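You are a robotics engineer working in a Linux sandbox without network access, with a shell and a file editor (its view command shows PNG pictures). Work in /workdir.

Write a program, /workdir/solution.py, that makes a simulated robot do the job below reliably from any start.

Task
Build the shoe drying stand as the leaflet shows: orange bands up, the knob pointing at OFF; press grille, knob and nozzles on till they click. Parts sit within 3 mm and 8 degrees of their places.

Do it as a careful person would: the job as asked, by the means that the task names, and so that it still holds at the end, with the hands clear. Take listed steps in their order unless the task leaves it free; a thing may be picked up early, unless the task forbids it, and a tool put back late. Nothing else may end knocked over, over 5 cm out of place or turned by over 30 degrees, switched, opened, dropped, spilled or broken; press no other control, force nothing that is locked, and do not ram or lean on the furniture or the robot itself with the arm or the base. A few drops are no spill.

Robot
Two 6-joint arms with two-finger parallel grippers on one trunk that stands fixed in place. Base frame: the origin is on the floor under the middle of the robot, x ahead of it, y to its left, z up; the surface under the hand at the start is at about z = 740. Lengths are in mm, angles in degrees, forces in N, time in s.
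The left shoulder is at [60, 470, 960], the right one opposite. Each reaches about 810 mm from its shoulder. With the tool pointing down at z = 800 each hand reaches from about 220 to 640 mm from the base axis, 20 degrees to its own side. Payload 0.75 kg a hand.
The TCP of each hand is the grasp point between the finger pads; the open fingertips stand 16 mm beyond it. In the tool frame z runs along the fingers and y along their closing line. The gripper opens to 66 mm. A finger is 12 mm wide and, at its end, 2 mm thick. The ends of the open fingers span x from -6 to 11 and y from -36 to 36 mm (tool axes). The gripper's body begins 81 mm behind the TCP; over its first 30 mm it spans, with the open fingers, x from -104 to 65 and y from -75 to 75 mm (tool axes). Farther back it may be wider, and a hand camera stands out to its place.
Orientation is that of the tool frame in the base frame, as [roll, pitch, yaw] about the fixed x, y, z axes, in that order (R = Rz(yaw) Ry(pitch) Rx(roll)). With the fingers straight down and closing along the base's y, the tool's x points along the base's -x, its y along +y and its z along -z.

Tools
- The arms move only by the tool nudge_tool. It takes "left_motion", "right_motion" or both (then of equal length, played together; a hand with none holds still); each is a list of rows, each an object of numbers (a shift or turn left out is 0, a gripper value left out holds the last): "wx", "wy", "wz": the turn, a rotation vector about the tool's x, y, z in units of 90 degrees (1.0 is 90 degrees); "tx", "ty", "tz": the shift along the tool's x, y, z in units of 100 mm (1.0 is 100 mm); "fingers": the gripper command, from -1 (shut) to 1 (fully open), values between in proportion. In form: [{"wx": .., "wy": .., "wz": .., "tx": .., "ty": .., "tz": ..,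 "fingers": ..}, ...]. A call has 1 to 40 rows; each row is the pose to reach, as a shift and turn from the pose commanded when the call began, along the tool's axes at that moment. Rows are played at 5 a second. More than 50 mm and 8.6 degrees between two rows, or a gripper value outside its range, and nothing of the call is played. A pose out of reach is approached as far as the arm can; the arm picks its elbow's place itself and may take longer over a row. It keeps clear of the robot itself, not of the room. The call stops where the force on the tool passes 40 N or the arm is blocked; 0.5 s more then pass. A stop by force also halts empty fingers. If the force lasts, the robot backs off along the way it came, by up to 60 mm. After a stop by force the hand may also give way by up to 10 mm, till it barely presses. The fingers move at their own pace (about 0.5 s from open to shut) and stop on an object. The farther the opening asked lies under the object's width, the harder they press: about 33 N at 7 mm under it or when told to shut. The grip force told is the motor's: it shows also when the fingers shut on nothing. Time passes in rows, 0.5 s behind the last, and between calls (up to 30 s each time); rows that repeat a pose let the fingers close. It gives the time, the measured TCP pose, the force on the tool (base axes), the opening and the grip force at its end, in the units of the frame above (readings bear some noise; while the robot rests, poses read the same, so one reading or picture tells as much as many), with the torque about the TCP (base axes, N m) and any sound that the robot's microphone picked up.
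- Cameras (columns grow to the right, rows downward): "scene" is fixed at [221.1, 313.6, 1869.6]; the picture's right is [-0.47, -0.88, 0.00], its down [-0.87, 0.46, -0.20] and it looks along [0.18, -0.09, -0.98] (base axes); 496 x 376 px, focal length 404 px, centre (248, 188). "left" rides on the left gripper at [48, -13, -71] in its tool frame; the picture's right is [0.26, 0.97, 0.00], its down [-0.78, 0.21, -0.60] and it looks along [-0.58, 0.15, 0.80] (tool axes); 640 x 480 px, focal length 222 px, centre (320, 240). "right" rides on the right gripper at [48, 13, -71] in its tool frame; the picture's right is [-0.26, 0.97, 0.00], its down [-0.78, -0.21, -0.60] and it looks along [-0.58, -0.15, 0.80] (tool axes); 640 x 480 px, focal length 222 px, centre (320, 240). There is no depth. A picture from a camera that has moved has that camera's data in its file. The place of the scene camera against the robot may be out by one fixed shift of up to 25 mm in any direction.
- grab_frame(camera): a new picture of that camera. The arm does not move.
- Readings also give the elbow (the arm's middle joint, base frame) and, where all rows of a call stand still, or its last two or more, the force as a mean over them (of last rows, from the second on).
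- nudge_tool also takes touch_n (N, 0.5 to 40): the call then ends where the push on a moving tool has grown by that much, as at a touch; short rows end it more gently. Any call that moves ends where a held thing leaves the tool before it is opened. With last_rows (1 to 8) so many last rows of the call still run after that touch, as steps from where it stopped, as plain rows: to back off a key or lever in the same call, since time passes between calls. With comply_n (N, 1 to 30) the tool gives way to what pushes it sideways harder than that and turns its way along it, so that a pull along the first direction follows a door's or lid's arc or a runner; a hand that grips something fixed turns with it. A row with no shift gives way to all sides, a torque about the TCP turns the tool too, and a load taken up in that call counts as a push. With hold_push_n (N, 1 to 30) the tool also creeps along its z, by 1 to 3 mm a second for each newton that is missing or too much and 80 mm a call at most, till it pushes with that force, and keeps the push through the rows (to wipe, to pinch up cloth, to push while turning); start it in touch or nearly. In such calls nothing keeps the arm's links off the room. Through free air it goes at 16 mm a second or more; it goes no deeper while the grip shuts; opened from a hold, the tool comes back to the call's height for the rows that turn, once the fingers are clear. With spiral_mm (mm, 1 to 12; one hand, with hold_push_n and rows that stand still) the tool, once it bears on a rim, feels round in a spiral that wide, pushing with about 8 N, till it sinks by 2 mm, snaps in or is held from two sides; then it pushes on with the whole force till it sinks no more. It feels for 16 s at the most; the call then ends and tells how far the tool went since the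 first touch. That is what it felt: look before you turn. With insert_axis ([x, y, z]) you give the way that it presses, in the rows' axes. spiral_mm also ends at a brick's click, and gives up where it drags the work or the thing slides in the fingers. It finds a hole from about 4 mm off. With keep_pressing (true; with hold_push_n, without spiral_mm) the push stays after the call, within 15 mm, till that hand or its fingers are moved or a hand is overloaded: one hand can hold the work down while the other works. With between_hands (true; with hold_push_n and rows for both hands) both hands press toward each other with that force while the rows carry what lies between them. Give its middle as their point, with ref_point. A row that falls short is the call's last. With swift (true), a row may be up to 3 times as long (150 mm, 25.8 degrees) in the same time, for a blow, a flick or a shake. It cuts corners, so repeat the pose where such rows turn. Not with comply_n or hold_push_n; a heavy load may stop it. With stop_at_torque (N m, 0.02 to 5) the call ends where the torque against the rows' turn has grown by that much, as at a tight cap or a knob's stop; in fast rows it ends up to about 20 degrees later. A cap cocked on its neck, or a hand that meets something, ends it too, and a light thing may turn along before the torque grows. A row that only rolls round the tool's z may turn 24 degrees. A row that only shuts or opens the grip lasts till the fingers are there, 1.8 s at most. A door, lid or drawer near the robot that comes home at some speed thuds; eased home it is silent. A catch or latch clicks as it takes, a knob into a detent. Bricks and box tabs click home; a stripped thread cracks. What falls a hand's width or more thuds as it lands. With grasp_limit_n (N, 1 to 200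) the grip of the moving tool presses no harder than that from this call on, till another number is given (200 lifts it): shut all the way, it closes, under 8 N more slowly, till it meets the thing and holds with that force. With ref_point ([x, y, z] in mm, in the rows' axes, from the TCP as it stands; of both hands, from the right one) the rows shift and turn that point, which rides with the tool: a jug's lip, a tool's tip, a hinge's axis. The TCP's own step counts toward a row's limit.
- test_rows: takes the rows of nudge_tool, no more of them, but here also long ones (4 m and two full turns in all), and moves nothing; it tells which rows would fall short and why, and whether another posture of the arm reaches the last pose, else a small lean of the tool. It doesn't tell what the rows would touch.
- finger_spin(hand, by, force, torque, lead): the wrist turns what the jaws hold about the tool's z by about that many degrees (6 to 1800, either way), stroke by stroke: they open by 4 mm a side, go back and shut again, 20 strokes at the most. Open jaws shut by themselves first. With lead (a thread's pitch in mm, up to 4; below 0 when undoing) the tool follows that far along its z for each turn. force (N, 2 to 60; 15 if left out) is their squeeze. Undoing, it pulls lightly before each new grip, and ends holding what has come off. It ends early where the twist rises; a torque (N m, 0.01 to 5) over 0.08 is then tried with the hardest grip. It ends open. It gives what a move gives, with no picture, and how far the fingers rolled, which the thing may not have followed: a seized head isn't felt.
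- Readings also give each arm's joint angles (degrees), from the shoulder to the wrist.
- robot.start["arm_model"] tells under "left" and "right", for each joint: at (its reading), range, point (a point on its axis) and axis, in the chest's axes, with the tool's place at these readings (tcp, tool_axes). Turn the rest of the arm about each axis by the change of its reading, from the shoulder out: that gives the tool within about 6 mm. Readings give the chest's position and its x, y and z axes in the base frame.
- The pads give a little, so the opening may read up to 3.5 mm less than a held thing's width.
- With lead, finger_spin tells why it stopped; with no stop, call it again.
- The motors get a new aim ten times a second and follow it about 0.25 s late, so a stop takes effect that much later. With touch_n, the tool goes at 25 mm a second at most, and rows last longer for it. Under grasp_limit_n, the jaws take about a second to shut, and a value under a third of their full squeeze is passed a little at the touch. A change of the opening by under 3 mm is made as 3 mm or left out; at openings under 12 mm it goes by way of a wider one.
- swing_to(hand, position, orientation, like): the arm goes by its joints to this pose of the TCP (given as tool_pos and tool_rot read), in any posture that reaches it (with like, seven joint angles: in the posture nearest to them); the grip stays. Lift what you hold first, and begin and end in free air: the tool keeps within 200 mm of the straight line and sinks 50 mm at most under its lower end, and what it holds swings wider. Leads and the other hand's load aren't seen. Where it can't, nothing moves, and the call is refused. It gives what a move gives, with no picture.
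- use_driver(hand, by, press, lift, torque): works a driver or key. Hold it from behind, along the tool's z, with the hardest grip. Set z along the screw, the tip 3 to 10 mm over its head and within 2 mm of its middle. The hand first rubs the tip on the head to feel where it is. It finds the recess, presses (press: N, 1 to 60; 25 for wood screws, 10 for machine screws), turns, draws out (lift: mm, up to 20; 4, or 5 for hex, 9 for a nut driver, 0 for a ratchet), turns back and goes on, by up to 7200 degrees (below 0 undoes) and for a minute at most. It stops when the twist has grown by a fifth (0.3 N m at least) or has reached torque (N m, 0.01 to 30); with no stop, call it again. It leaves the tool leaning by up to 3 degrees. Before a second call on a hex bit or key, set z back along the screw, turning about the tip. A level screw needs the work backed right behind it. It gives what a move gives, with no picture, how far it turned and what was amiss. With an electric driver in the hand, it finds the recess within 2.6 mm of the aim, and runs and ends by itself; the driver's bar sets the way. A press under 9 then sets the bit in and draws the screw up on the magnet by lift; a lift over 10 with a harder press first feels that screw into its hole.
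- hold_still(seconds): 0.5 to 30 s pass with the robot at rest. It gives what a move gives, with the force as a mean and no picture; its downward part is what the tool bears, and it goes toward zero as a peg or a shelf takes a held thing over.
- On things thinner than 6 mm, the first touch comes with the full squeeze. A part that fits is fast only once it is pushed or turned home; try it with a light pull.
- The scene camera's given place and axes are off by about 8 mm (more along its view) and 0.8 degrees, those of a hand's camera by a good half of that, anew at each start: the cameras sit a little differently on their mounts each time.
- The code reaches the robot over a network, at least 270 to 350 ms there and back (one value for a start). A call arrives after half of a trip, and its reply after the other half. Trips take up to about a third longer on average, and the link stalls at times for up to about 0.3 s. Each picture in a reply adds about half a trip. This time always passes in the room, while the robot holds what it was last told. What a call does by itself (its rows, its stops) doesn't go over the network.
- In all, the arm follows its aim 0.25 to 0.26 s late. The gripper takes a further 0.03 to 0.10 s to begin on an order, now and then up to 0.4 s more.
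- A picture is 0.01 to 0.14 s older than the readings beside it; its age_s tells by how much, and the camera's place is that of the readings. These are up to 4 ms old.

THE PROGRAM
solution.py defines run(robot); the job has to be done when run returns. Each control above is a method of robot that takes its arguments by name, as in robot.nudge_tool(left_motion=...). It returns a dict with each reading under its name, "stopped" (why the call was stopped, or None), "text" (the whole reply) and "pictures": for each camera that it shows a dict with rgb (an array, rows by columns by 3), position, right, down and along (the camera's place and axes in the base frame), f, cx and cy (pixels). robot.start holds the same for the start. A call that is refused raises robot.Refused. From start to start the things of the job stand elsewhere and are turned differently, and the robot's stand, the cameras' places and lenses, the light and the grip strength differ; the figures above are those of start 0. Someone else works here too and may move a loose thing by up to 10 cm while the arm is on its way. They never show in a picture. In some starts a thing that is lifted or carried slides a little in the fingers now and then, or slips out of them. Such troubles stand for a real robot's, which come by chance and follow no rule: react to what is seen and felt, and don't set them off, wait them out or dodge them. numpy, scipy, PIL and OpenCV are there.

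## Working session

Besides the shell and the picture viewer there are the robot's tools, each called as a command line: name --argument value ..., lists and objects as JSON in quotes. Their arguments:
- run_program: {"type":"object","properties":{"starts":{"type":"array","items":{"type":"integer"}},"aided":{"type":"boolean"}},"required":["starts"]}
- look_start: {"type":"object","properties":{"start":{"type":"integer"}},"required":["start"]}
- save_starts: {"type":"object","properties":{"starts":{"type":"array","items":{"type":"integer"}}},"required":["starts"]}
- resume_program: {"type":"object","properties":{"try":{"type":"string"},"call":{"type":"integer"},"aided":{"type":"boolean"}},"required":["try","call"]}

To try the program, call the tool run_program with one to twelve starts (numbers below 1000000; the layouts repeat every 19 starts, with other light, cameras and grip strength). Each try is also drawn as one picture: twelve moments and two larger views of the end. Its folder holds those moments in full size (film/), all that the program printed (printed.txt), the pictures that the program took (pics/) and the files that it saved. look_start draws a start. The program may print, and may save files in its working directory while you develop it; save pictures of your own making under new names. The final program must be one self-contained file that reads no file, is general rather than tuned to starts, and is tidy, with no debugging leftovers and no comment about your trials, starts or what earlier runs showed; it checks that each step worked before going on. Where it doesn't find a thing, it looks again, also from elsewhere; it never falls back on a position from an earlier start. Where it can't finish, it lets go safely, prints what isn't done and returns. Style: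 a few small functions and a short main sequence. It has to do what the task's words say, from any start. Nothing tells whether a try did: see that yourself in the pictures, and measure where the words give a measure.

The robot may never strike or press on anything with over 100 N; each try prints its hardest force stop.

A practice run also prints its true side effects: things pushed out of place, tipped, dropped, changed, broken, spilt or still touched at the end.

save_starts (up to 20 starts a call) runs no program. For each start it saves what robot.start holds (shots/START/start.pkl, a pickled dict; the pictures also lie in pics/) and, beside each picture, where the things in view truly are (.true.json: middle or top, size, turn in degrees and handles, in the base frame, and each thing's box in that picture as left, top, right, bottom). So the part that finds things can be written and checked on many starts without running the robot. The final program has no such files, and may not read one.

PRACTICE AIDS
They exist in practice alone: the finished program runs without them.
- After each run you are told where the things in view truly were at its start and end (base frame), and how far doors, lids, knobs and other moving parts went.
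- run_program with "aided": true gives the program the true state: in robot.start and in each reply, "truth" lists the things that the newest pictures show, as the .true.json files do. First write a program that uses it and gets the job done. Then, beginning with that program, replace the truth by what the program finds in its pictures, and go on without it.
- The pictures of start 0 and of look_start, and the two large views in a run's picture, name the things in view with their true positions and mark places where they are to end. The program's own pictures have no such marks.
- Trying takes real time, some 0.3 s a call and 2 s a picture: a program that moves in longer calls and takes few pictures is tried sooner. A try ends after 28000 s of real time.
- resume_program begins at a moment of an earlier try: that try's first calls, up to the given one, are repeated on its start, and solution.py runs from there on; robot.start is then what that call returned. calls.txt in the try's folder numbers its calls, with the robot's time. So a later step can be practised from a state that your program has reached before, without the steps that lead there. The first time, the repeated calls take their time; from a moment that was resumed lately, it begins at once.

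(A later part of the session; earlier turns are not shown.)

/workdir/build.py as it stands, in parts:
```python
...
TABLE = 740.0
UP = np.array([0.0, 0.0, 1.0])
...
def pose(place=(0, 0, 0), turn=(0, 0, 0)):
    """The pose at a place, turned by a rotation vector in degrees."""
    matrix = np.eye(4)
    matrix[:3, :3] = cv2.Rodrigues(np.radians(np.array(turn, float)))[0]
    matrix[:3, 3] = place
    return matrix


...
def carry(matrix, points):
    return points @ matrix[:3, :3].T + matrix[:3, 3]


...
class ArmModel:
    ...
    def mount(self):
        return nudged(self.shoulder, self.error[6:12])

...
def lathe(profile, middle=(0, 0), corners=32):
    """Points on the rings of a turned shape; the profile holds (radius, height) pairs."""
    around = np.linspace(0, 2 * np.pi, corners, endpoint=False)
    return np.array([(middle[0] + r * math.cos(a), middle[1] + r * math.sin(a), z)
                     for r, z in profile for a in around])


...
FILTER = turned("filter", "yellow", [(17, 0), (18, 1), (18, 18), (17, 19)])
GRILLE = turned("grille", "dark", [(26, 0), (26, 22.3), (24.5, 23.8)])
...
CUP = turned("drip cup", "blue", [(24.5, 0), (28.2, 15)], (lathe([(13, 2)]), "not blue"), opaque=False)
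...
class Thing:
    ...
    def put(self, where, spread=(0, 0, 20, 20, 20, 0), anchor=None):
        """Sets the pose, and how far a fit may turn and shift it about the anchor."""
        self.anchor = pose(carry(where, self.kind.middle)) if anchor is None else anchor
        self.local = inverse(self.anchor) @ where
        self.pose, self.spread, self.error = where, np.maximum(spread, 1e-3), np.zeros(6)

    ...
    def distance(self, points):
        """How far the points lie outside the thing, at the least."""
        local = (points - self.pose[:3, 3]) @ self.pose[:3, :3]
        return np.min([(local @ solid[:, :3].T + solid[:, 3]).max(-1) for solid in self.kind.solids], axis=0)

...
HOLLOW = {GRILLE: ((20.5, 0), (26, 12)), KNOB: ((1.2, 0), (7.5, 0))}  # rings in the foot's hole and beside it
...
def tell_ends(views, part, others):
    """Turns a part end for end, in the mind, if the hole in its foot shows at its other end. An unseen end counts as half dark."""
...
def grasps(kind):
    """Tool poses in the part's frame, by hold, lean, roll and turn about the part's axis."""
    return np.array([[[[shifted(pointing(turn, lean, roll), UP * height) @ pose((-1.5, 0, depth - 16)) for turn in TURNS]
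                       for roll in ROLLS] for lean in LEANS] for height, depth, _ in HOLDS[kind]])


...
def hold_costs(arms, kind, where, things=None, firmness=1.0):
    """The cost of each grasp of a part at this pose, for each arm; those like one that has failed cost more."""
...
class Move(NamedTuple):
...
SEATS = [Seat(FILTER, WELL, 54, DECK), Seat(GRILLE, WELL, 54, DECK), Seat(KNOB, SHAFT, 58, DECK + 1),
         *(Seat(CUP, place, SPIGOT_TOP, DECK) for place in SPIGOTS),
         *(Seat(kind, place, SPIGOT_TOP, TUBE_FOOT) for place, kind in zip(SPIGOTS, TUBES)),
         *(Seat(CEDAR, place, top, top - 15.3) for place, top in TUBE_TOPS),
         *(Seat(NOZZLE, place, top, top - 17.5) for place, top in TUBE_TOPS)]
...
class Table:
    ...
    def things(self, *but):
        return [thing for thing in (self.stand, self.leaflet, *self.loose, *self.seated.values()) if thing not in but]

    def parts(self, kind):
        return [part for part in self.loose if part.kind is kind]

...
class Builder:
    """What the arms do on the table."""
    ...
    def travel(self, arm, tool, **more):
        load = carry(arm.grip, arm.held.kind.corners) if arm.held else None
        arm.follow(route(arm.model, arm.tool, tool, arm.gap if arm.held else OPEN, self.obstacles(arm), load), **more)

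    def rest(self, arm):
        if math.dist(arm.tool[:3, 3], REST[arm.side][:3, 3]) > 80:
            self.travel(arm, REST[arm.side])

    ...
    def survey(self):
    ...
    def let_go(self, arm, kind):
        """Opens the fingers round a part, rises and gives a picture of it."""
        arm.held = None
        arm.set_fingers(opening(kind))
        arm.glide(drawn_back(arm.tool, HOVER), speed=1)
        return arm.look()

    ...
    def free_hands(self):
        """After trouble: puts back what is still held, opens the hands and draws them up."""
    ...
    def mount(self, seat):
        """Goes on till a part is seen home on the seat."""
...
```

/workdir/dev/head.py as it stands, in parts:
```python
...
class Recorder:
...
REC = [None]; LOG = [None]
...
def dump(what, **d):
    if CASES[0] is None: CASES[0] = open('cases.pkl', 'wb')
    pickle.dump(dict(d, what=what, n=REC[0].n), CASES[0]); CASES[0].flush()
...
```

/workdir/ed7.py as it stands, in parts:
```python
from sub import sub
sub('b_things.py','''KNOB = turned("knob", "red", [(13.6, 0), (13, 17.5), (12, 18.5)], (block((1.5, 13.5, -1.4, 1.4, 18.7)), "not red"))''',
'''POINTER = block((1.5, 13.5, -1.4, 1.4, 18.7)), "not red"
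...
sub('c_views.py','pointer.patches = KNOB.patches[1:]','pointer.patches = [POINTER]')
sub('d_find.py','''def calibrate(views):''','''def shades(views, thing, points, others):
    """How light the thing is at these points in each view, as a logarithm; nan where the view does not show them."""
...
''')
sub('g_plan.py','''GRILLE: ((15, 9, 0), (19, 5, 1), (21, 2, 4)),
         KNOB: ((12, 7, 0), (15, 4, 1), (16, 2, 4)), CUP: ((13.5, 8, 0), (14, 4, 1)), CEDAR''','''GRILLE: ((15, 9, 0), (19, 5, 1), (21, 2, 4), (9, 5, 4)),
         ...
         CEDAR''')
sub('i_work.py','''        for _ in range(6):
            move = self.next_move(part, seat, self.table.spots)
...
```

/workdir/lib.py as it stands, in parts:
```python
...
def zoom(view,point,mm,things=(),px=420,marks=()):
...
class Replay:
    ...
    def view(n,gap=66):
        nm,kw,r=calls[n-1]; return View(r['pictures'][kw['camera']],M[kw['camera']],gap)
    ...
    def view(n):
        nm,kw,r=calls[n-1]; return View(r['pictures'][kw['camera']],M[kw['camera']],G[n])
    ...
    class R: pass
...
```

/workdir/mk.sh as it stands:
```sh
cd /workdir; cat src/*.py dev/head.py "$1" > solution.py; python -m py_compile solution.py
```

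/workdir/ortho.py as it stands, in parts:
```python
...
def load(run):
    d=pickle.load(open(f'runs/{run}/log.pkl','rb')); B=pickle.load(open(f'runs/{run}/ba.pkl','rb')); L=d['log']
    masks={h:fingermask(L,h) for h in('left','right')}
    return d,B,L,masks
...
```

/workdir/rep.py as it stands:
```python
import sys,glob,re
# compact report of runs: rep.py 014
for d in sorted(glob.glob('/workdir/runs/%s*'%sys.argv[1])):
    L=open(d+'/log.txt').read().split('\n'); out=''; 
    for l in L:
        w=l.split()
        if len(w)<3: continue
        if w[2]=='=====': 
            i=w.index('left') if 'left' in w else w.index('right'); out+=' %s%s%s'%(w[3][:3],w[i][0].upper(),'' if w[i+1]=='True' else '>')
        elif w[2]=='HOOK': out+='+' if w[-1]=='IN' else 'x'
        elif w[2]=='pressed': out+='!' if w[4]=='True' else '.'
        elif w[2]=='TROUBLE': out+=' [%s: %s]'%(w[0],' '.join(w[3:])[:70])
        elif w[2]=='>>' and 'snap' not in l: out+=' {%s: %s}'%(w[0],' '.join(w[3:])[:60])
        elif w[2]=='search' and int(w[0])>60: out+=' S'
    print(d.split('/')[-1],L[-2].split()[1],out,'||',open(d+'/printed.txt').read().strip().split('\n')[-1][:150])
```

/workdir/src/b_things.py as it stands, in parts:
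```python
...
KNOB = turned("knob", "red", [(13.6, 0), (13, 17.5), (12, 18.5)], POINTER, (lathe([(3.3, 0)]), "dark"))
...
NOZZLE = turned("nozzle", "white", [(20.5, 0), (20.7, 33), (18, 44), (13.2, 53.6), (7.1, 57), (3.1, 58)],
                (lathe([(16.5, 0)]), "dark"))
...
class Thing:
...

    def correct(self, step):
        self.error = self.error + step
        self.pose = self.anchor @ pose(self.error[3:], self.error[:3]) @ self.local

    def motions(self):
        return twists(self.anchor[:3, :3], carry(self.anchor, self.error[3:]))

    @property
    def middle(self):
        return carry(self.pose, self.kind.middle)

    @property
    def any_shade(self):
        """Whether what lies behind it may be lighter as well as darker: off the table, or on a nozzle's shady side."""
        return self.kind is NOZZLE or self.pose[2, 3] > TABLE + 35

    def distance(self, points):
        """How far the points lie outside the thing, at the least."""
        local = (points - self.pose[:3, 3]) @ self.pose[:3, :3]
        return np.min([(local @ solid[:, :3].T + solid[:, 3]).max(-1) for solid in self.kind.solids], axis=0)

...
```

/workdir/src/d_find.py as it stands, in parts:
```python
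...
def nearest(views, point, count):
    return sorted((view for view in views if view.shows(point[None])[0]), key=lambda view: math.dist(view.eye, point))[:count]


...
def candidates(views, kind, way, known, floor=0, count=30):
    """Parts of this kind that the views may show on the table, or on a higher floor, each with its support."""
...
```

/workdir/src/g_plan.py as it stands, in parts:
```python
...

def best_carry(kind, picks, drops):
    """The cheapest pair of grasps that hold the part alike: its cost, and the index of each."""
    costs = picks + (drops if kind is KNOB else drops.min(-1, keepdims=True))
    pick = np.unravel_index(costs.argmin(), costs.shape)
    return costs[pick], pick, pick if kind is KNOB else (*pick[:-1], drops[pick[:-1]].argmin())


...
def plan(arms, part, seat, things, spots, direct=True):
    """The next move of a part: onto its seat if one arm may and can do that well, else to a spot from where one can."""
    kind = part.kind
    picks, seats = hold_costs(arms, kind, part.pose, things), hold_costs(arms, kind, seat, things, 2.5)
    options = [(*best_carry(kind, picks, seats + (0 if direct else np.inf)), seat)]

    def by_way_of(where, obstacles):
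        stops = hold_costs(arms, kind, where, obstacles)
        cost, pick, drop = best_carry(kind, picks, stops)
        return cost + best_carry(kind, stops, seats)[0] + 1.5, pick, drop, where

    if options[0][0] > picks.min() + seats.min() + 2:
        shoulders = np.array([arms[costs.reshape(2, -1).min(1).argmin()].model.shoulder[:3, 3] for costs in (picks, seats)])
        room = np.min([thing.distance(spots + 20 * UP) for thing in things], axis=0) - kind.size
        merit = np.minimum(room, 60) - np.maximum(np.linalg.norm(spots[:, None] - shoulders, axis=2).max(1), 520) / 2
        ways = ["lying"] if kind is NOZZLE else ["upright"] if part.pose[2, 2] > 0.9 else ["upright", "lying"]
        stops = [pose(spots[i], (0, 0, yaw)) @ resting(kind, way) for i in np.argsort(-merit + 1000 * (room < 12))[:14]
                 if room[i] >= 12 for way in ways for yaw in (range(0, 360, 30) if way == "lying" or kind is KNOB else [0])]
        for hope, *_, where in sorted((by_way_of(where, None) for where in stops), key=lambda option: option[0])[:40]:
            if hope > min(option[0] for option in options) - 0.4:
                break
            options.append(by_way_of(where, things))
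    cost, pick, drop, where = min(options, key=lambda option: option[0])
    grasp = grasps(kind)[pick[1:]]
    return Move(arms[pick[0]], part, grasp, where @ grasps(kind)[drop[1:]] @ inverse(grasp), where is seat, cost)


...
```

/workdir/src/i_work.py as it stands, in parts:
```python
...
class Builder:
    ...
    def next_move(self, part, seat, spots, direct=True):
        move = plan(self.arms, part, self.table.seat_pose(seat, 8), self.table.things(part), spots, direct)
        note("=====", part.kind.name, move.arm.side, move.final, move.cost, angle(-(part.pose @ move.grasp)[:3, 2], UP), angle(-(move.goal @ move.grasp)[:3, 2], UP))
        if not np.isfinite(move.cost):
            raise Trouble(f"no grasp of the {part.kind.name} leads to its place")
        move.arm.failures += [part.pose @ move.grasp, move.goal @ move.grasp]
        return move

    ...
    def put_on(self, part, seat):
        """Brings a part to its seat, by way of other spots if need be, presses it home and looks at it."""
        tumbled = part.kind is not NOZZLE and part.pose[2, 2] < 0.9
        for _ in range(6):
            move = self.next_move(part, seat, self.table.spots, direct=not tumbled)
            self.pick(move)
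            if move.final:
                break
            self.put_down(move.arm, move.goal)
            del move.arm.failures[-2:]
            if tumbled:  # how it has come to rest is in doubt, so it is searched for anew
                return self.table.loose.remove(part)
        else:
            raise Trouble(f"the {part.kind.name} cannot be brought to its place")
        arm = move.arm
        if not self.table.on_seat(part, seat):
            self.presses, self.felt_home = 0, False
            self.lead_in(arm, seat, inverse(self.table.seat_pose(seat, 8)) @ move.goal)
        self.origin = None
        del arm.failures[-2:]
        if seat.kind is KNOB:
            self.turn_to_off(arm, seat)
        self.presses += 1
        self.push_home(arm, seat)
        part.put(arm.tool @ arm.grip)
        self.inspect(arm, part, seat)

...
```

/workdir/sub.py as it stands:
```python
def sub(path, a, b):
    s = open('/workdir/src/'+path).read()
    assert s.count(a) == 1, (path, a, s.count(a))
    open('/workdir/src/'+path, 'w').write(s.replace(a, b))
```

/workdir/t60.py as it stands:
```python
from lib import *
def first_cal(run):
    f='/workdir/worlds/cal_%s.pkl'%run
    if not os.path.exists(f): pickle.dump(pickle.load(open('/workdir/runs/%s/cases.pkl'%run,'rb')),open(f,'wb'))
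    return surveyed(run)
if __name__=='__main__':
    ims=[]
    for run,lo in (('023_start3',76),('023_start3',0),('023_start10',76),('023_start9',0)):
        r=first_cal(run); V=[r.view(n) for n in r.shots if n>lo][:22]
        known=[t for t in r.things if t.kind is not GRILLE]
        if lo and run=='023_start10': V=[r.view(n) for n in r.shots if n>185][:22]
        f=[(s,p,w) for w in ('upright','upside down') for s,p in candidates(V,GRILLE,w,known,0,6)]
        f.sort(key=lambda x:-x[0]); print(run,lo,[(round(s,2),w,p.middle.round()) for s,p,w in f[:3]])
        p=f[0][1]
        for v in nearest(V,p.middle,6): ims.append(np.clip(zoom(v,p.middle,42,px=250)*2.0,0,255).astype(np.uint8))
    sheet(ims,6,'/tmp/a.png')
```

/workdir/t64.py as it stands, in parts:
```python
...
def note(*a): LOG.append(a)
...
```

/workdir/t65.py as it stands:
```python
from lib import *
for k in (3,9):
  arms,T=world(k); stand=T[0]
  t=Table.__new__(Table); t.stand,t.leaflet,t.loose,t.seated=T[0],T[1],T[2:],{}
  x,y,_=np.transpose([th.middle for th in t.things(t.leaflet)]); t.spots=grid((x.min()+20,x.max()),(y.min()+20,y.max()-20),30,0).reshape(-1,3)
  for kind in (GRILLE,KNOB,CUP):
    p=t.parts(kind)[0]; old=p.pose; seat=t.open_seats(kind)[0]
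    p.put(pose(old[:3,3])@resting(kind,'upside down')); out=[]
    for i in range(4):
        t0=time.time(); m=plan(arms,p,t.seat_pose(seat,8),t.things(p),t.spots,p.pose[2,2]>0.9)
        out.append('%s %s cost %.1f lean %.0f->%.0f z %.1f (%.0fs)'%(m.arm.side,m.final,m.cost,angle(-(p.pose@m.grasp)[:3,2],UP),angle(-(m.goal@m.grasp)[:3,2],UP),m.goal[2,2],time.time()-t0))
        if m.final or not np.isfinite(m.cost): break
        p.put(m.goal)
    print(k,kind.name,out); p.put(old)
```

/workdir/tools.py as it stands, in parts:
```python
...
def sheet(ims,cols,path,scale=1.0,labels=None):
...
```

```bash
cd /workdir && cat > ed8.py <<'E'
from sub import sub
sub('g_plan.py','''def best_carry(kind, picks, drops):
    """The cheapest pair of grasps that hold the part alike: its cost, and the index of each."""
    costs = picks + (drops if kind is KNOB else drops.min(-1, keepdims=True))
    pick = np.unravel_index(costs.argmin(), costs.shape)
    return costs[pick], pick, pick if kind is KNOB else (*pick[:-1], drops[pick[:-1]].argmin())''',
'''def best_carry(picks, drops, keyed):
    """The cheapest pair of grasps that hold the part alike, if keyed in their turn too: its cost, and the index of each."""
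    costs = picks + (drops if keyed else drops.min(-1, keepdims=True))
    pick = np.unravel_index(costs.argmin(), costs.shape)
    return costs[pick], pick, pick if keyed else (*pick[:-1], drops[pick[:-1]].argmin())''')
sub('g_plan.py','''    kind = part.kind
    picks, seats =''','''    kind, keyed = part.kind, part.kind is KNOB and not part.tumbled
    picks, seats =''')
sub('g_plan.py','''best_carry(kind, picks, seats + (0 if direct else np.inf))''','''best_carry(picks, seats + (0 if direct and not part.tumbled else np.inf), keyed)''')
sub('g_plan.py','''        cost, pick, drop = best_carry(kind, picks, stops)
        return cost + best_carry(kind, stops, seats)[0] + 1.5, pick, drop, where''','''        cost, pick, drop = best_carry(picks, stops, keyed)
        return cost + best_carry(stops, seats, keyed)[0] + 1.5 + 12 * Thing(kind, where).tumbled, pick, drop, where''')
sub('g_plan.py','''["upright"] if part.pose[2, 2] > 0.9 else ["upright", "lying"]''','''["upright", "lying"] if part.tumbled else ["upright"]''')
sub('g_plan.py','''if way == "lying" or kind is KNOB else [0])]''','''if way == "lying" or keyed else [0])]''')
sub('b_things.py','''    @property
    def any_shade(self):''','''    @property
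    def tumbled(self):
        return self.kind is not NOZZLE and self.pose[2, 2] < 0.9

    @property
    def any_shade(self):''')
sub('i_work.py','''        tumbled = part.kind is not NOZZLE and part.pose[2, 2] < 0.9
        for _ in range(6):
            move = self.next_move(part, seat, self.table.spots, direct=not tumbled)
''','''        for _ in range(6):
            move, tumbled = self.next_move(part, seat, self.table.spots), part.tumbled
''')
E
python ed8.py; sed -i 's/,t.spots,p.pose\[2,2\]>0.9)/,t.spots)/; s/for k in (3,9):/for k in map(int,sys.argv[1:]):/' t65.py; (python t65.py 3 5 > o1.txt 2>&1 &); python t65.py 9 12 2>&1 | cut -c1-260; sleep 5; cut -c1-260 o1.txt
```

```text
9 grille ['left False cost 24.6 lean 45->45 z 0.0 (17s)', 'left False cost 2.7 lean 42->48 z 1.0 (4s)', 'left True cost 0.3 lean 0->0 z 1.0 (3s)']
9 knob ['right False cost 29.6 lean 54->36 z -0.0 (5s)', 'right False cost 2.7 lean 45->45 z 1.0 (3s)', 'left True cost 0.0 lean 0->0 z 1.0 (2s)']
9 drip cup ['right False cost 25.4 lean 36->54 z -0.0 (3s)', 'right False cost 4.7 lean 48->45 z 1.0 (7s)', 'left True cost 0.0 lean 0->0 z 1.0 (2s)']
12 grille ['left False cost 29.3 lean 45->45 z 0.0 (15s)', 'left False cost 14.7 lean 0->0 z 0.0 (17s)', 'left False cost 2.8 lean 45->45 z 1.0 (6s)', 'left True cost 0.3 lean 0->0 z 1.0 (2s)']
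12 knob ['left True cost inf lean 180->0 z 1.0 (1s)']
12 drip cup ['right False cost 27.2 lean 45->45 z 0.0 (3s)', 'left False cost 3.8 lean 46->45 z 1.0 (8s)', 'left True cost 0.1 lean 0->0 z 1.0 (1s)']
```

```bash
cd /workdir && cat > dev/e10.py <<'E'
# stress: grille, knob and a cup are thrown over first
import os
def overturn(b, kind, degrees, lift):
    t = b.table; part = min(t.parts(kind), key=lambda p: hold_costs(b.arms, kind, p.pose, t.things(p)).min()); things = t.things(part)
    picks = hold_costs(b.arms, kind, part.pose, things)
    room = np.min([th.distance(t.spots + 20 * UP) for th in things], axis=0) - 0.3 * abs(t.spots[:, 0] - 450)
    opts = []
    for i in np.argsort(-room)[:40:8]:
        for yaw in range(0, 360, 45):
            where = pose(t.spots[i] + UP * lift, (0, 0, yaw)) @ pose(turn=(0, degrees, 0)) @ pose(-kind.middle)
            opts.append((*best_carry(picks, hold_costs(b.arms, kind, where, things), False), where))
    cost, pick, drop, where = min(opts, key=lambda o: o[0]); note("OVERTURN", kind.name, cost, where[:3, 3])
    if not np.isfinite(cost): return
    arm = b.arms[pick[0]]; b.pick(Move(arm, part, grasps(kind)[pick[1:]], where, False, cost))
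    b.travel(arm, where @ grasps(kind)[drop[1:]]); b.let_go(arm, kind); t.loose.remove(part)
main = None
def run(robot):
    mode = int(os.getcwd().split('start')[-1]) % 2; REC[0] = robot = Recorder(robot)
    b = Builder(robot); b.survey()
    for kind in (GRILLE, KNOB, CUP):
        try: overturn(b, kind, *((140, 50) if mode or kind is CUP else (95, 38)))
        except Trouble as e: note("TROUBLE", e); b.free_hands()
    b.table.stale = True
    for seat in SEATS[:7]:
        try: b.mount(seat)
        except Trouble as e: print("FAILED", e)
    for arm in b.arms: b.rest(arm)
E
bash mk.sh dev/e10.py; rm -rf src_024; cp -r src src_024
```

```text
(no output)
```

run_program --starts '[3,4,14,17]'

```text
start 3: the program ran to its end; ended at 634 s after 240 calls; force stops 0; side effects: none; picture: runs/024_start3/film.png
truly, at the start (base frame, mm): drying stand base middle [563.0, 275.0, 778.0], turned -90.0 degrees; drip cup middle [327.0, 554.0, 747.0], turned 0.0 degrees; short air tube middle [704.0, 162.0, 782.0], turned 125.0 degrees; cedar insert middle [698.0, 477.0, 755.0], turned 73.0 degrees; drip cup middle [555.0, -112.0, 747.0], turned -119.0 degrees; short air tube middle [681.0, 286.0, 782.0], turned -42.0 degrees; cedar insert middle [400.0, 521.0, 755.0], turned -106.0 degrees; drip cup middle [479.0, 540.0, 747.0], turned -140.0 degrees; long air tube middle [497.0, -6.0, 805.0], turned -10.0 degrees; cedar insert middle [392.0, -198.0, 755.0], turned -120.0 degrees; drip cup middle [376.0, -23.0, 747.0], turned 178.0 degrees; long air tube middle [566.0, 543.0, 805.0], turned 11.0 degrees; cedar insert middle [350.0, 143.0, 755.0], turned -136.0 degrees; air filter middle [444.0, 107.0, 749.0], turned -73.0 degrees; air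 nozzle middle [368.0, 724.0, 761.0], turned 27.0 degrees; air nozzle middle [546.0, 731.0, 761.0], turned 98.0 degrees
truly, at the end (base frame, mm): drying stand base middle [563.0, 275.0, 778.0], turned -90.0 degrees; drip cup middle [595.0, 407.0, 793.0], turned 21.0 degrees; short air tube middle [704.0, 162.0, 782.0], turned 125.0 degrees; cedar insert middle [698.0, 477.0, 755.0], turned 73.0 degrees; drip cup middle [594.0, 143.0, 793.0], turned -139.0 degrees; short air tube middle [681.0, 286.0, 782.0], turned -42.0 degrees; cedar insert middle [400.0, 521.0, 755.0], turned -106.0 degrees; drip cup middle [595.0, 319.0, 793.0], turned 9.0 degrees; long air tube middle [497.0, -6.0, 805.0], turned -10.0 degrees; cedar insert middle [392.0, -198.0, 755.0], turned -120.0 degrees; drip cup middle [595.0, 231.0, 793.0], turned -150.0 degrees; long air tube middle [566.0, 543.0, 805.0], turned 11.0 degrees; cedar insert middle [350.0, 143.0, 755.0], turned -136.0 degrees; air nozzle middle [368.0, 724.0, 761.0], turned 27.0 degrees; air nozzle middle [546.0, 731.0, 761.0], turned 98.0 degrees; air nozzle middle [416.0, 277.0, 761.0], turned 122.0 degrees

start 4: the program ran to its end; ended at 2167 s after 752 calls; force stops 0; side effects: none; picture: runs/024_start4/film.png
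truly, at the start (base frame, mm): drying stand base middle [582.0, 221.0, 778.0], turned 74.0 degrees; drip cup middle [410.0, 322.0, 747.0], turned 13.0 degrees; short air tube middle [496.0, -79.0, 782.0], turned -39.0 degrees; cedar insert middle [581.0, 570.0, 755.0], turned 108.0 degrees; drip cup middle [321.0, -31.0, 747.0], turned -97.0 degrees; short air tube middle [306.0, 558.0, 782.0], turned 167.0 degrees; cedar insert middle [383.0, 510.0, 755.0], turned 72.0 degrees; drip cup middle [448.0, 674.0, 747.0], turned -97.0 degrees; long air tube middle [552.0, -184.0, 805.0], turned -28.0 degrees; cedar insert middle [563.0, -33.0, 755.0], turned 178.0 degrees; drip cup middle [413.0, -213.0, 747.0], turned -172.0 degrees; long air tube middle [654.0, 471.0, 805.0], turned 74.0 degrees; cedar insert middle [409.0, -9.0, 755.0], turned -38.0 degrees; air filter middle [389.0, 47.0, 749.0], turned -167.0 degrees; air nozzle middle [654.0, 573.0, 761.0], turned -139.0 degrees; air nozzle middle [354.0, 747.0, 761.0], turned -178.0 degrees
truly, at the end (base frame, mm): drying stand base middle [582.0, 221.0, 778.0], turned 74.0 degrees; drip cup middle [562.0, 272.0, 793.0], turned 58.0 degrees; short air tube middle [496.0, -79.0, 782.0], turned -39.0 degrees; cedar insert middle [581.0, 570.0, 755.0], turned 108.0 degrees; drip cup middle [538.0, 188.0, 793.0], turned -73.0 degrees; short air tube middle [306.0, 558.0, 782.0], turned 167.0 degrees; cedar insert middle [383.0, 510.0, 755.0], turned 72.0 degrees; drip cup middle [586.0, 357.0, 793.0], turned -77.0 degrees; long air tube middle [552.0, -184.0, 805.0], turned -28.0 degrees; cedar insert middle [563.0, -33.0, 755.0], turned 178.0 degrees; drip cup middle [514.0, 103.0, 793.0], turned 177.0 degrees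; long air tube middle [654.0, 471.0, 805.0], turned 74.0 degrees; cedar insert middle [409.0, -9.0, 755.0], turned -38.0 degrees; air nozzle middle [654.0, 573.0, 761.0], turned -139.0 degrees; air nozzle middle [354.0, 747.0, 761.0], turned -178.0 degrees; air nozzle middle [321.0, 231.0, 761.0], turned 128.0 degrees

start 14: the program ran to its end; ended at 1157 s after 407 calls; force stops 1, the hardest at 40 N; side effects: none; picture: runs/024_start14/film.png
truly, at the start (base frame, mm): drying stand base middle [560.0, 132.0, 778.0], turned 65.0 degrees; drip cup middle [468.0, 402.0, 747.0], turned 176.0 degrees; short air tube middle [303.0, 22.0, 782.0], turned -75.0 degrees; cedar insert middle [433.0, 569.0, 755.0], turned 108.0 degrees; drip cup middle [550.0, -111.0, 747.0], turned -7.0 degrees; short air tube middle [450.0, 512.0, 782.0], turned 178.0 degrees; cedar insert middle [575.0, 414.0, 755.0], turned -138.0 degrees; drip cup middle [318.0, 443.0, 747.0], turned 140.0 degrees; long air tube middle [343.0, -58.0, 805.0], turned -62.0 degrees; cedar insert middle [318.0, 115.0, 755.0], turned -64.0 degrees; drip cup middle [393.0, -184.0, 747.0], turned 48.0 degrees; long air tube middle [375.0, 521.0, 805.0], turned -5.0 degrees; cedar insert middle [335.0, 240.0, 755.0], turned 174.0 degrees; air filter middle [272.0, 233.0, 749.0], turned 176.0 degrees; air nozzle middle [623.0, 488.0, 761.0], turned -81.0 degrees; air nozzle middle [519.0, 490.0, 761.0], turned -152.0 degrees
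truly, at the end (base frame, mm): drying stand base middle [560.0, 132.0, 778.0], turned 65.0 degrees; drip cup middle [586.0, 266.0, 793.0], turned -148.0 degrees; short air tube middle [303.0, 22.0, 782.0], turned -75.0 degrees; cedar insert middle [433.0, 569.0, 755.0], turned 108.0 degrees; drip cup middle [512.0, 106.0, 793.0], turned -56.0 degrees; short air tube middle [450.0, 512.0, 782.0], turned 178.0 degrees; cedar insert middle [575.0, 414.0, 755.0], turned -138.0 degrees; drip cup middle [548.0, 186.0, 793.0], turned 33.0 degrees; long air tube middle [343.0, -58.0, 805.0], turned -62.0 degrees; cedar insert middle [318.0, 115.0, 755.0], turned -64.0 degrees; drip cup middle [475.0, 26.0, 793.0], turned 140.0 degrees; long air tube middle [375.0, 521.0, 805.0], turned -5.0 degrees; cedar insert middle [335.0, 240.0, 755.0], turned 174.0 degrees; air nozzle middle [623.0, 488.0, 761.0], turned -81.0 degrees; air nozzle middle [519.0, 490.0, 761.0], turned -152.0 degrees; air nozzle middle [578.0, -189.0, 761.0], turned 165.0 degrees
Trying again: the drip cup is not where it was.

start 17: the program ran to its end; ended at 623 s after 227 calls; force stops 0; side effects: none; picture: runs/024_start17/film.png
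truly, at the start (base frame, mm): drying stand base middle [513.0, 175.0, 778.0], turned -90.0 degrees; drip cup middle [287.0, 560.0, 747.0], turned 154.0 degrees; short air tube middle [651.0, 75.0, 782.0], turned -30.0 degrees; cedar insert middle [490.0, 459.0, 755.0], turned 112.0 degrees; drip cup middle [300.0, -88.0, 747.0], turned 45.0 degrees; short air tube middle [654.0, 531.0, 782.0], turned -141.0 degrees; cedar insert middle [298.0, 342.0, 755.0], turned -133.0 degrees; drip cup middle [409.0, 450.0, 747.0], turned 175.0 degrees; long air tube middle [603.0, -228.0, 805.0], turned -166.0 degrees; cedar insert middle [353.0, 219.0, 755.0], turned -51.0 degrees; drip cup middle [338.0, -196.0, 747.0], turned 127.0 degrees; long air tube middle [386.0, 347.0, 805.0], turned 89.0 degrees; cedar insert middle [390.0, 3.0, 755.0], turned -3.0 degrees; air filter middle [374.0, 157.0, 749.0], turned -78.0 degrees; air nozzle middle [387.0, 582.0, 761.0], turned 38.0 degrees; air nozzle middle [547.0, 544.0, 761.0], turned 159.0 degrees
truly, at the end (base frame, mm): drying stand base middle [513.0, 175.0, 778.0], turned -90.0 degrees; drip cup middle [545.0, 307.0, 793.0], turned -173.0 degrees; short air tube middle [651.0, 75.0, 782.0], turned -30.0 degrees; cedar insert middle [490.0, 459.0, 755.0], turned 112.0 degrees; drip cup middle [544.0, 131.0, 793.0], turned 76.0 degrees; short air tube middle [654.0, 531.0, 782.0], turned -141.0 degrees; cedar insert middle [298.0, 342.0, 755.0], turned -133.0 degrees; drip cup middle [545.0, 219.0, 793.0], turned 28.0 degrees; long air tube middle [603.0, -228.0, 805.0], turned -166.0 degrees; cedar insert middle [353.0, 219.0, 755.0], turned -51.0 degrees; drip cup middle [545.0, 43.0, 793.0], turned 46.0 degrees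; long air tube middle [386.0, 347.0, 805.0], turned 89.0 degrees; cedar insert middle [390.0, 3.0, 755.0], turned -3.0 degrees; air filter middle [474.0, 263.0, 795.0], turned -21.0 degrees; air nozzle middle [387.0, 582.0, 761.0], turned 38.0 degrees; air nozzle middle [547.0, 544.0, 761.0], turned 159.0 degrees
```

```bash
cd /workdir; python rep.py 024 | cut -c1-700; for k in 3 4 14 17; do echo == $k; grep "OVERTURN\|ends\|search\|=====\|rests\|TROUBLE" runs/024_start$k/log.txt | sed -n '9,48p' | cut -c1-120; done
```

```text
024_start14 t1150  {65: stopped in row 2 (left hand): the force on the tool passed i} [65: the left arm was stopped: stopped in row 2 (left hand): the force on t] S filL+... griL> S griL+...! knoL> knoLx+.! driR [265: the drip cup is not where it was] S driRx+. driR> driL+. driL+. driL+. || Trying again: the drip cup is not where it was.
024_start17 t612  filL+. griL+.! knoL+! driL+. driL+. driL+. driR+. || 
024_start3 t626  filL+. griL+.! knoL+.! driL+. driL+. driL+. driR> driL+. || 
024_start4 t2161  S S filLx+... griL> S griL> S griL> S griL> S griL> S griL> S griL> S griL> S griL+......! knoLx+.! driR> driL+. driL+. driL+. driL+. || 
== 3
47 t123 OVERTURN grille inf [440.35 664.4  799.12]
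47 t123 OVERTURN knob inf [442.05 664.4  797.09]
47 t123 OVERTURN drip cup inf [353.18 -55.6  795.75]
93 t277 ends knob 1.00 [0.55 0.01]
93 t277 ends grille 1.00 [0.55 0.11]
93 t277 ===== filter left True 1.29 0.00 0.00
111 t324 ===== grille left True 0.32 12.00 12.00
130 t368 ===== knob left True 0.42 21.00 21.00
151 t419 ===== drip cup left True 0.15 12.00 12.00
169 t462 ===== drip cup left True 0.04 0.00 0.00
188 t506 ===== drip cup left True 0.19 12.00 12.00
205 t544 ===== drip cup right False 2.19 21.00 21.00
221 t582 rests [ 1.07 -0.52 -0.  ] 0.84
221 t582 ===== drip cup left True 0.49 21.00 21.00
== 4
47 t124 OVERTURN grille 1.20 [460.   509.77 779.04]
59 t183 OVERTURN knob 1.27 [460.   507.13 778.81]
70 t215 OVERTURN drip cup inf [515.18 707.92 795.75]
115 t347 search knob [0.89 0.58 0.54] 0
115 t347 search grille [0.87 0.82 0.55 0.51 0.45 0.42 0.41] 0
115 t347 ends knob 1.00 [ 0.55 -0.02]
115 t347 ends grille 1.00 [0.55 1.18]
115 t347 ===== filter left True 2.76 27.00 27.00
146 t428 ===== grille left False 23.68 45.00 45.00
158 t470 rests [ 2.92 -1.66  0.  ] 0.81
203 t592 search grille [0.83 0.57 0.52 0.47 0.46 0.43 0.41] 0
203 t592 ends knob 1.00 [ 0.55 -0.  ]
203 t592 ends grille 0.00 [0.59 0.83]
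203 t592 ===== grille left False 3.00 42.00 48.00
218 t640 rests [-4.16  4.78  0.  ] 0.59
259 t760 search grille [0.82 0.77 0.53 0.47 0.38 0.37 0.37] 0
259 t760 ends knob 1.00 [ 0.55 -0.  ]
259 t760 ends grille 1.00 [0.55 1.71]
259 t760 ===== grille left False 23.61 45.00 45.00
274 t815 rests [ 5.19 -2.69 -0.  ] 0.79
319 t938 search grille [0.79 0.54 0.51 0.51 0.46 0.46 0.45] 0
319 t938 ends knob 1.00 [ 0.55 -0.  ]
319 t938 ends grille 0.00 [0.55 0.84]
319 t938 ===== grille left False 3.02 45.00 45.00
332 t986 rests [-0.87 -0.64  0.  ] 0.67
377 t1110 search grille [0.79 0.75 0.52 0.48 0.43 0.41 0.39] 0
377 t1110 ends knob 1.00 [ 0.55 -0.  ]
377 t1110 ends grille 1.00 [0.55 1.57]
377 t1110 ===== grille left False 23.61 45.00 45.00
390 t1165 rests [-0.09  0.37 -0.  ] 0.76
435 t1289 search grille [0.78 0.57 0.51 0.45 0.44 0.41 0.41] 0
435 t1289 ends knob 1.00 [ 0.55 -0.03]
435 t1289 ends grille 0.00 [0.61 0.8 ]
435 t1289 ===== grille left False 3.00 42.00 48.00
448 t1335 rests [-0.81  4.73  0.  ] 0.50
493 t1458 search grille [0.87 0.82 0.56 0.5  0.45 0.41 0.4 ] 0
493 t1458 ends knob 1.00 [ 0.55 -0.01]
493 t1458 ends grille 1.00 [0.55 1.42]
493 t1458 ===== grille left False 23.61 45.00 45.00
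506 t1514 rests [-2.02  1.96 -0.  ] 0.78
== 14
47 t127 OVERTURN grille 1.10 [395.62 189.47 779.04]
58 t185 OVERTURN knob 1.25 [397.48 191.34 778.81]
65 t214 TROUBLE the left arm was stopped: stopped in row 2 (left hand): the force on the tool passed its limit at 40 N (
70 t221 OVERTURN drip cup inf [429.18 317.86 795.75]
115 t361 search grille [0.84 0.54 0.47 0.45 0.44 0.43 0.42] 0
115 t361 ends knob 1.00 [0.55 0.02]
115 t361 ends grille -0.00 [2.08 0.25]
115 t361 ===== filter left True 3.22 36.00 36.00
139 t434 ===== grille left False 3.21 45.00 45.00
152 t475 rests [-0.56  1.41  0.  ] 0.75
197 t601 search grille [0.91 0.85 0.55 0.5  0.45 0.44 0.41] 0
197 t601 ends knob 1.00 [0.55 0.01]
197 t601 ends grille 1.00 [ 0.55 -0.02]
197 t601 ===== grille left True 0.80 30.00 30.00
221 t673 ===== knob left False 2.13 0.00 0.00
233 t704 rests [-0.05  0.41  0.  ] 0.74
233 t704 ===== knob left True 0.63 30.00 30.00
259 t759 ===== drip cup right True 0.73 30.00 30.00
265 t781 TROUBLE the drip cup is not where it was
311 t912 search drip cup [0.86 0.41 0.39 0.38 0.25 0.19] 0
311 t912 ===== drip cup right True 0.78 27.00 27.00
335 t970 ===== drip cup right False 2.76 12.00 12.00
351 t1014 rests [-0.33 -1.11 -0.  ] 0.85
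351 t1014 ===== drip cup left True 0.19 12.00 12.00
371 t1067 ===== drip cup left True 0.15 12.00 12.00
388 t1107 ===== drip cup left True 0.15 12.00 12.00
== 17
47 t124 OVERTURN grille inf [456.35 -58.07 799.12]
47 t124 OVERTURN knob inf [458.05 -58.07 797.09]
47 t124 OVERTURN drip cup inf [459.18 -58.07 795.75]
93 t279 ends knob 1.00 [0.55 0.  ]
93 t279 ends grille 1.00 [ 0.55 -0.27]
93 t279 ===== filter left True 1.29 0.00 0.00
111 t330 ===== grille left True 1.27 21.00 21.00
133 t386 ===== knob left True 0.11 12.00 12.00
153 t435 ===== drip cup left True 0.15 12.00 12.00
171 t476 ===== drip cup left True 0.03 0.00 0.00
188 t515 ===== drip cup left True 0.39 21.00 21.00
206 t558 ===== drip cup right True 1.65 45.00 45.00
```

```bash
cd /workdir && cat > t66.py <<'E'
from t60 import *
import pickle
ims=[]; C=[]
for run,los in (('024_start4',(159,275,391,507)),('024_start14',(71,))):
    r=first_cal(run); known=[t for t in r.things if t.kind not in (GRILLE,FILTER,KNOB)]
    for lo in los:
        ns=[n for n in r.shots if n>lo][:22]; V=[r.view(n) for n in ns]
        f=[(s,p) for s,p in candidates(V,GRILLE,'lying',known,0,4)]; s,p=max(f,key=lambda x:x[0]); print(run,lo,s,p.middle,p.pose[:3,2]); C.append((run,ns,p.pose))
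        for v in nearest(V,p.middle,6):
            im=zoom(v,p.middle,42,px=220,marks=[carry(p.pose,lathe([(26,0)]))]); ims.append(np.clip(im*2.0,0,255).astype(np.uint8))
sheet(ims,6,'/tmp/a.png'); pickle.dump(C,open('/tmp/lying.pkl','wb'))
E
rm -f /tmp/a.png; python t66.py
```

```text
024_start4 159 0.8826952534187131 [344.63 105.34 766.  ] [-0.5  -0.86  0.  ]
024_start4 275 0.8449444055069022 [346.93 105.37 766.  ] [-0.49 -0.87  0.  ]
024_start4 391 0.8293535515766016 [341.48 108.68 766.  ] [-0.5  -0.87  0.  ]
024_start4 507 0.7651229219072794 [339.03 110.32 766.  ] [-0.5  -0.87  0.  ]
024_start14 71 0.8860078910310948 [401.55 196.45 766.  ] [ 0.68  0.73 -0.  ]
```

View /tmp/a.png

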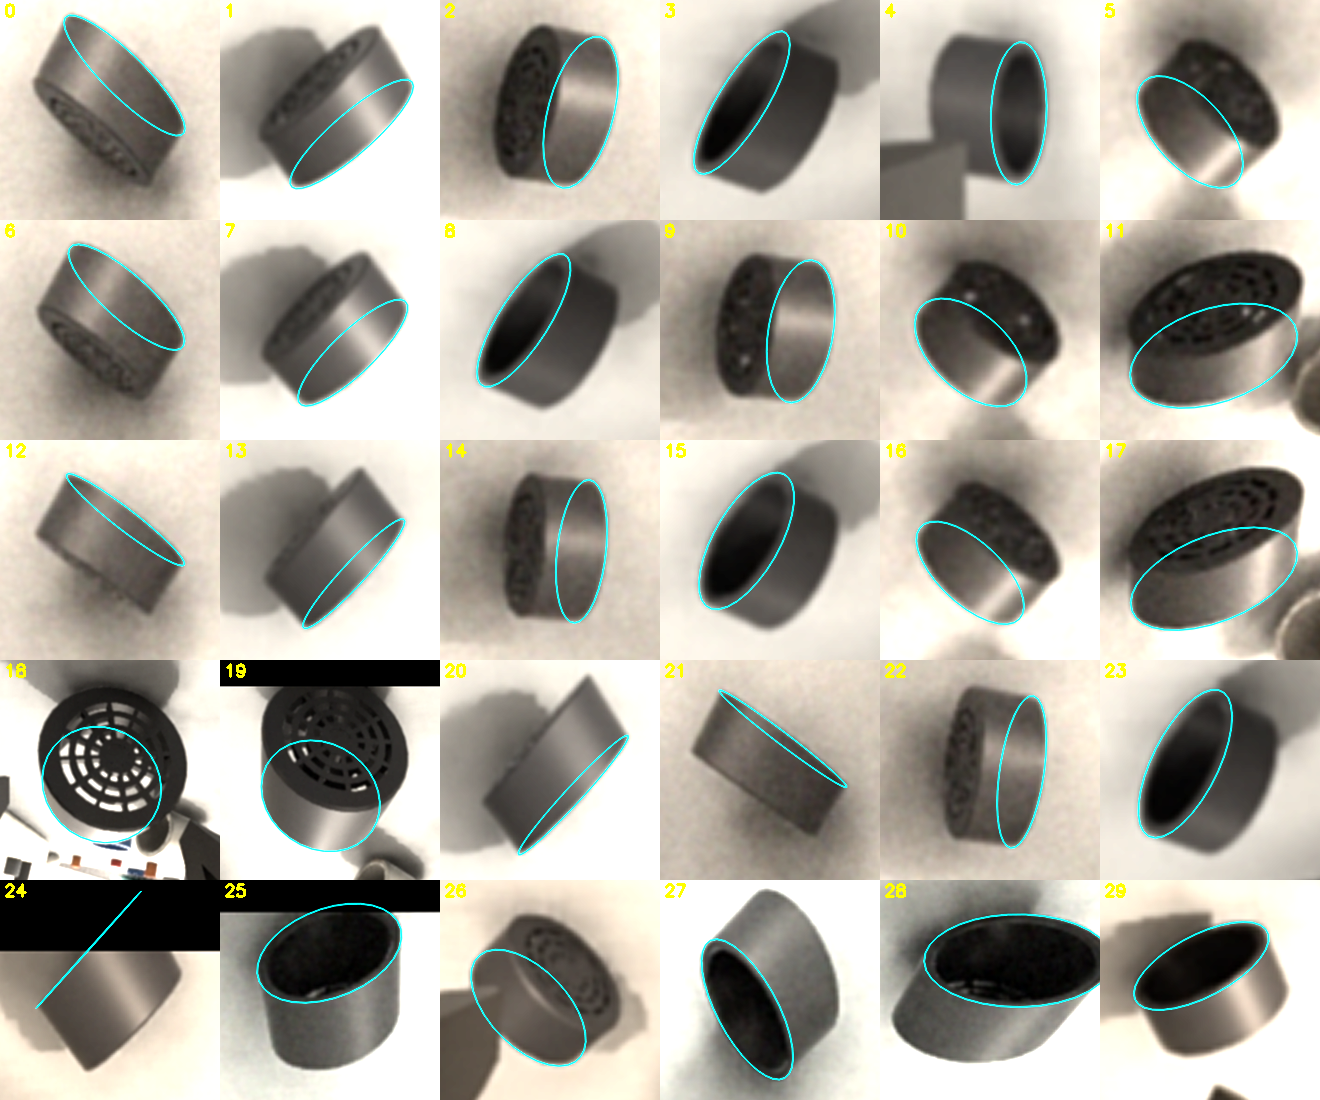

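```bash
cd /workdir && cat > t67.py <<'E'
from t60 import *
import build
def note(*a): LOG.append(a)
build.note=note; LOG=[]
cases_=[]
for d in sorted(glob.glob('/workdir/runs/02[0-4]*/rec.pkl')):
    run=d.split('/')[-2]
    try: r=first_cal(run)
    except Exception as e: continue
    V=[r.view(n) for n in r.first]; p=[t for t in r.things if t.kind is GRILLE][0]
    cases_.append(('up',nearest(V,p.middle,6),p.pose,[t for t in r.things if t is not p]))
for run,los in (('023_start3',(76,132,184,239)),('024_start4',(71,219,333,449))):
    r=first_cal(run); known=[t for t in r.things if t.kind not in (GRILLE,FILTER,KNOB)]
    for lo in los:
        V=[r.view(n) for n in r.shots if n>lo][:22]
        s,p=max(candidates(V,GRILLE,'upside down',known,0,3),key=lambda x:x[0]); cases_.append(('down',nearest(V,p.middle,6),p.pose,known))
for run,ns,P in pickle.load(open('/tmp/lying.pkl','rb')):
    r=first_cal(run); known=[t for t in r.things if t.kind not in (GRILLE,FILTER,KNOB)]
    cases_.append(('lying',nearest([r.view(n) for n in ns],carry(P,GRILLE.middle),6),P,known))
for rings in (((20.5,0),(26,12)),((20,0),(24.2,0)),((17,0),(24.2,0)),((13,0),(24,0)),((20.5,0),(23.8,0))):
    HOLLOW[GRILLE]=rings; R={}
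    for w,V,P,known in cases_:
        LOG.clear(); tell_ends(V,Thing(GRILLE,P),known); R.setdefault(w,[]).append(LOG[0][3])
    print(rings,'\n  up',np.sort(np.array(R['up'])[:,1])[-8:],'\n  down',np.sort(np.array(R['down'])[:,0]),'\n  lying',*R['lying'])
E
python t67.py
```

```text
((20.5, 0), (26, 12)) 
  up [0.01 0.03 0.05 0.11 0.19 0.19 0.2  0.35] 
  down [1.02 1.14 1.25 1.36 1.36 1.47 1.56 1.98] 
  lying [0.59 0.83] [0.55 0.84] [0.61 0.8 ] [0.73 1.45] [2.08 0.25]
((20, 0), (24.2, 0)) 
  up [0.21 0.21 0.22 0.22 0.25 0.26 0.26 0.28] 
  down [1.45 1.65 1.83 1.99 2.11 2.11 2.29 2.49] 
  lying [0.74 0.39] [0.87 0.42] [0.94 0.29] [1.06 0.14] [1.44 0.34]
((17, 0), (24.2, 0)) 
  up [0.82 0.85 0.98 1.04 1.06 1.12 1.15 1.37] 
  down [2.3  2.43 2.44 2.62 2.69 2.7  2.82 2.83] 
  lying [1.61 0.54] [1.54 0.53] [1.69 0.55] [1.8  0.84] [1.54 0.48]
((13, 0), (24, 0)) 
  up [0.92 1.15 1.16 1.18 1.23 1.36 1.41 1.49] 
  down [2.6  2.68 2.68 2.71 2.86 2.89 3.03 3.12] 
  lying [1.9  0.51] [1.54 0.47] [1.65 0.52] [1.94 0.48] [1.53 0.37]
((20.5, 0), (23.8, 0)) 
  up [0.14 0.14 0.15 0.15 0.16 0.18 0.18 0.18] 
  down [1.09 1.4  1.51 1.57 1.92 1.94 2.06 2.23] 
  lying [0.58 0.29] [0.7  0.34] [0.74 0.2 ] [0.86 0.09] [1.32 0.24]
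```

```bash
cd /workdir && python - <<'E'
from sub import sub
sub('d_find.py','((20.5, 0), (26, 12))','((20, 0), (24.2, 0))')
s=open('dev/e10.py').read()
s=s.replace("    if not np.isfinite(cost): return\n","    if not np.isfinite(cost): return overturn(b, kind, degrees - 6, lift) if degrees > 100 else None\n")
s=s.replace("t.loose.remove(part)","part.put(pose(where[:3, 3] * (1, 1, 0) + UP * TABLE)); GONE.append(part)").replace("main = None","GONE = []")
s=s.replace("b.table.stale = True","b.table.loose = [p for p in b.table.loose if p not in GONE]")
s=s.replace("(GRILLE, KNOB, CUP):","(CUP, KNOB, GRILLE):").replace("*((140, 50) if mode or kind is CUP else (95, 38))","*((132, 52) if mode or kind is CUP else (90, 30))").replace("SEATS[:7]","SEATS[1:7]")
open('dev/e10.py','w').write(s)
E
bash mk.sh dev/e10.py; rm -rf src_025; cp -r src src_025
```

```text
(no output)
```

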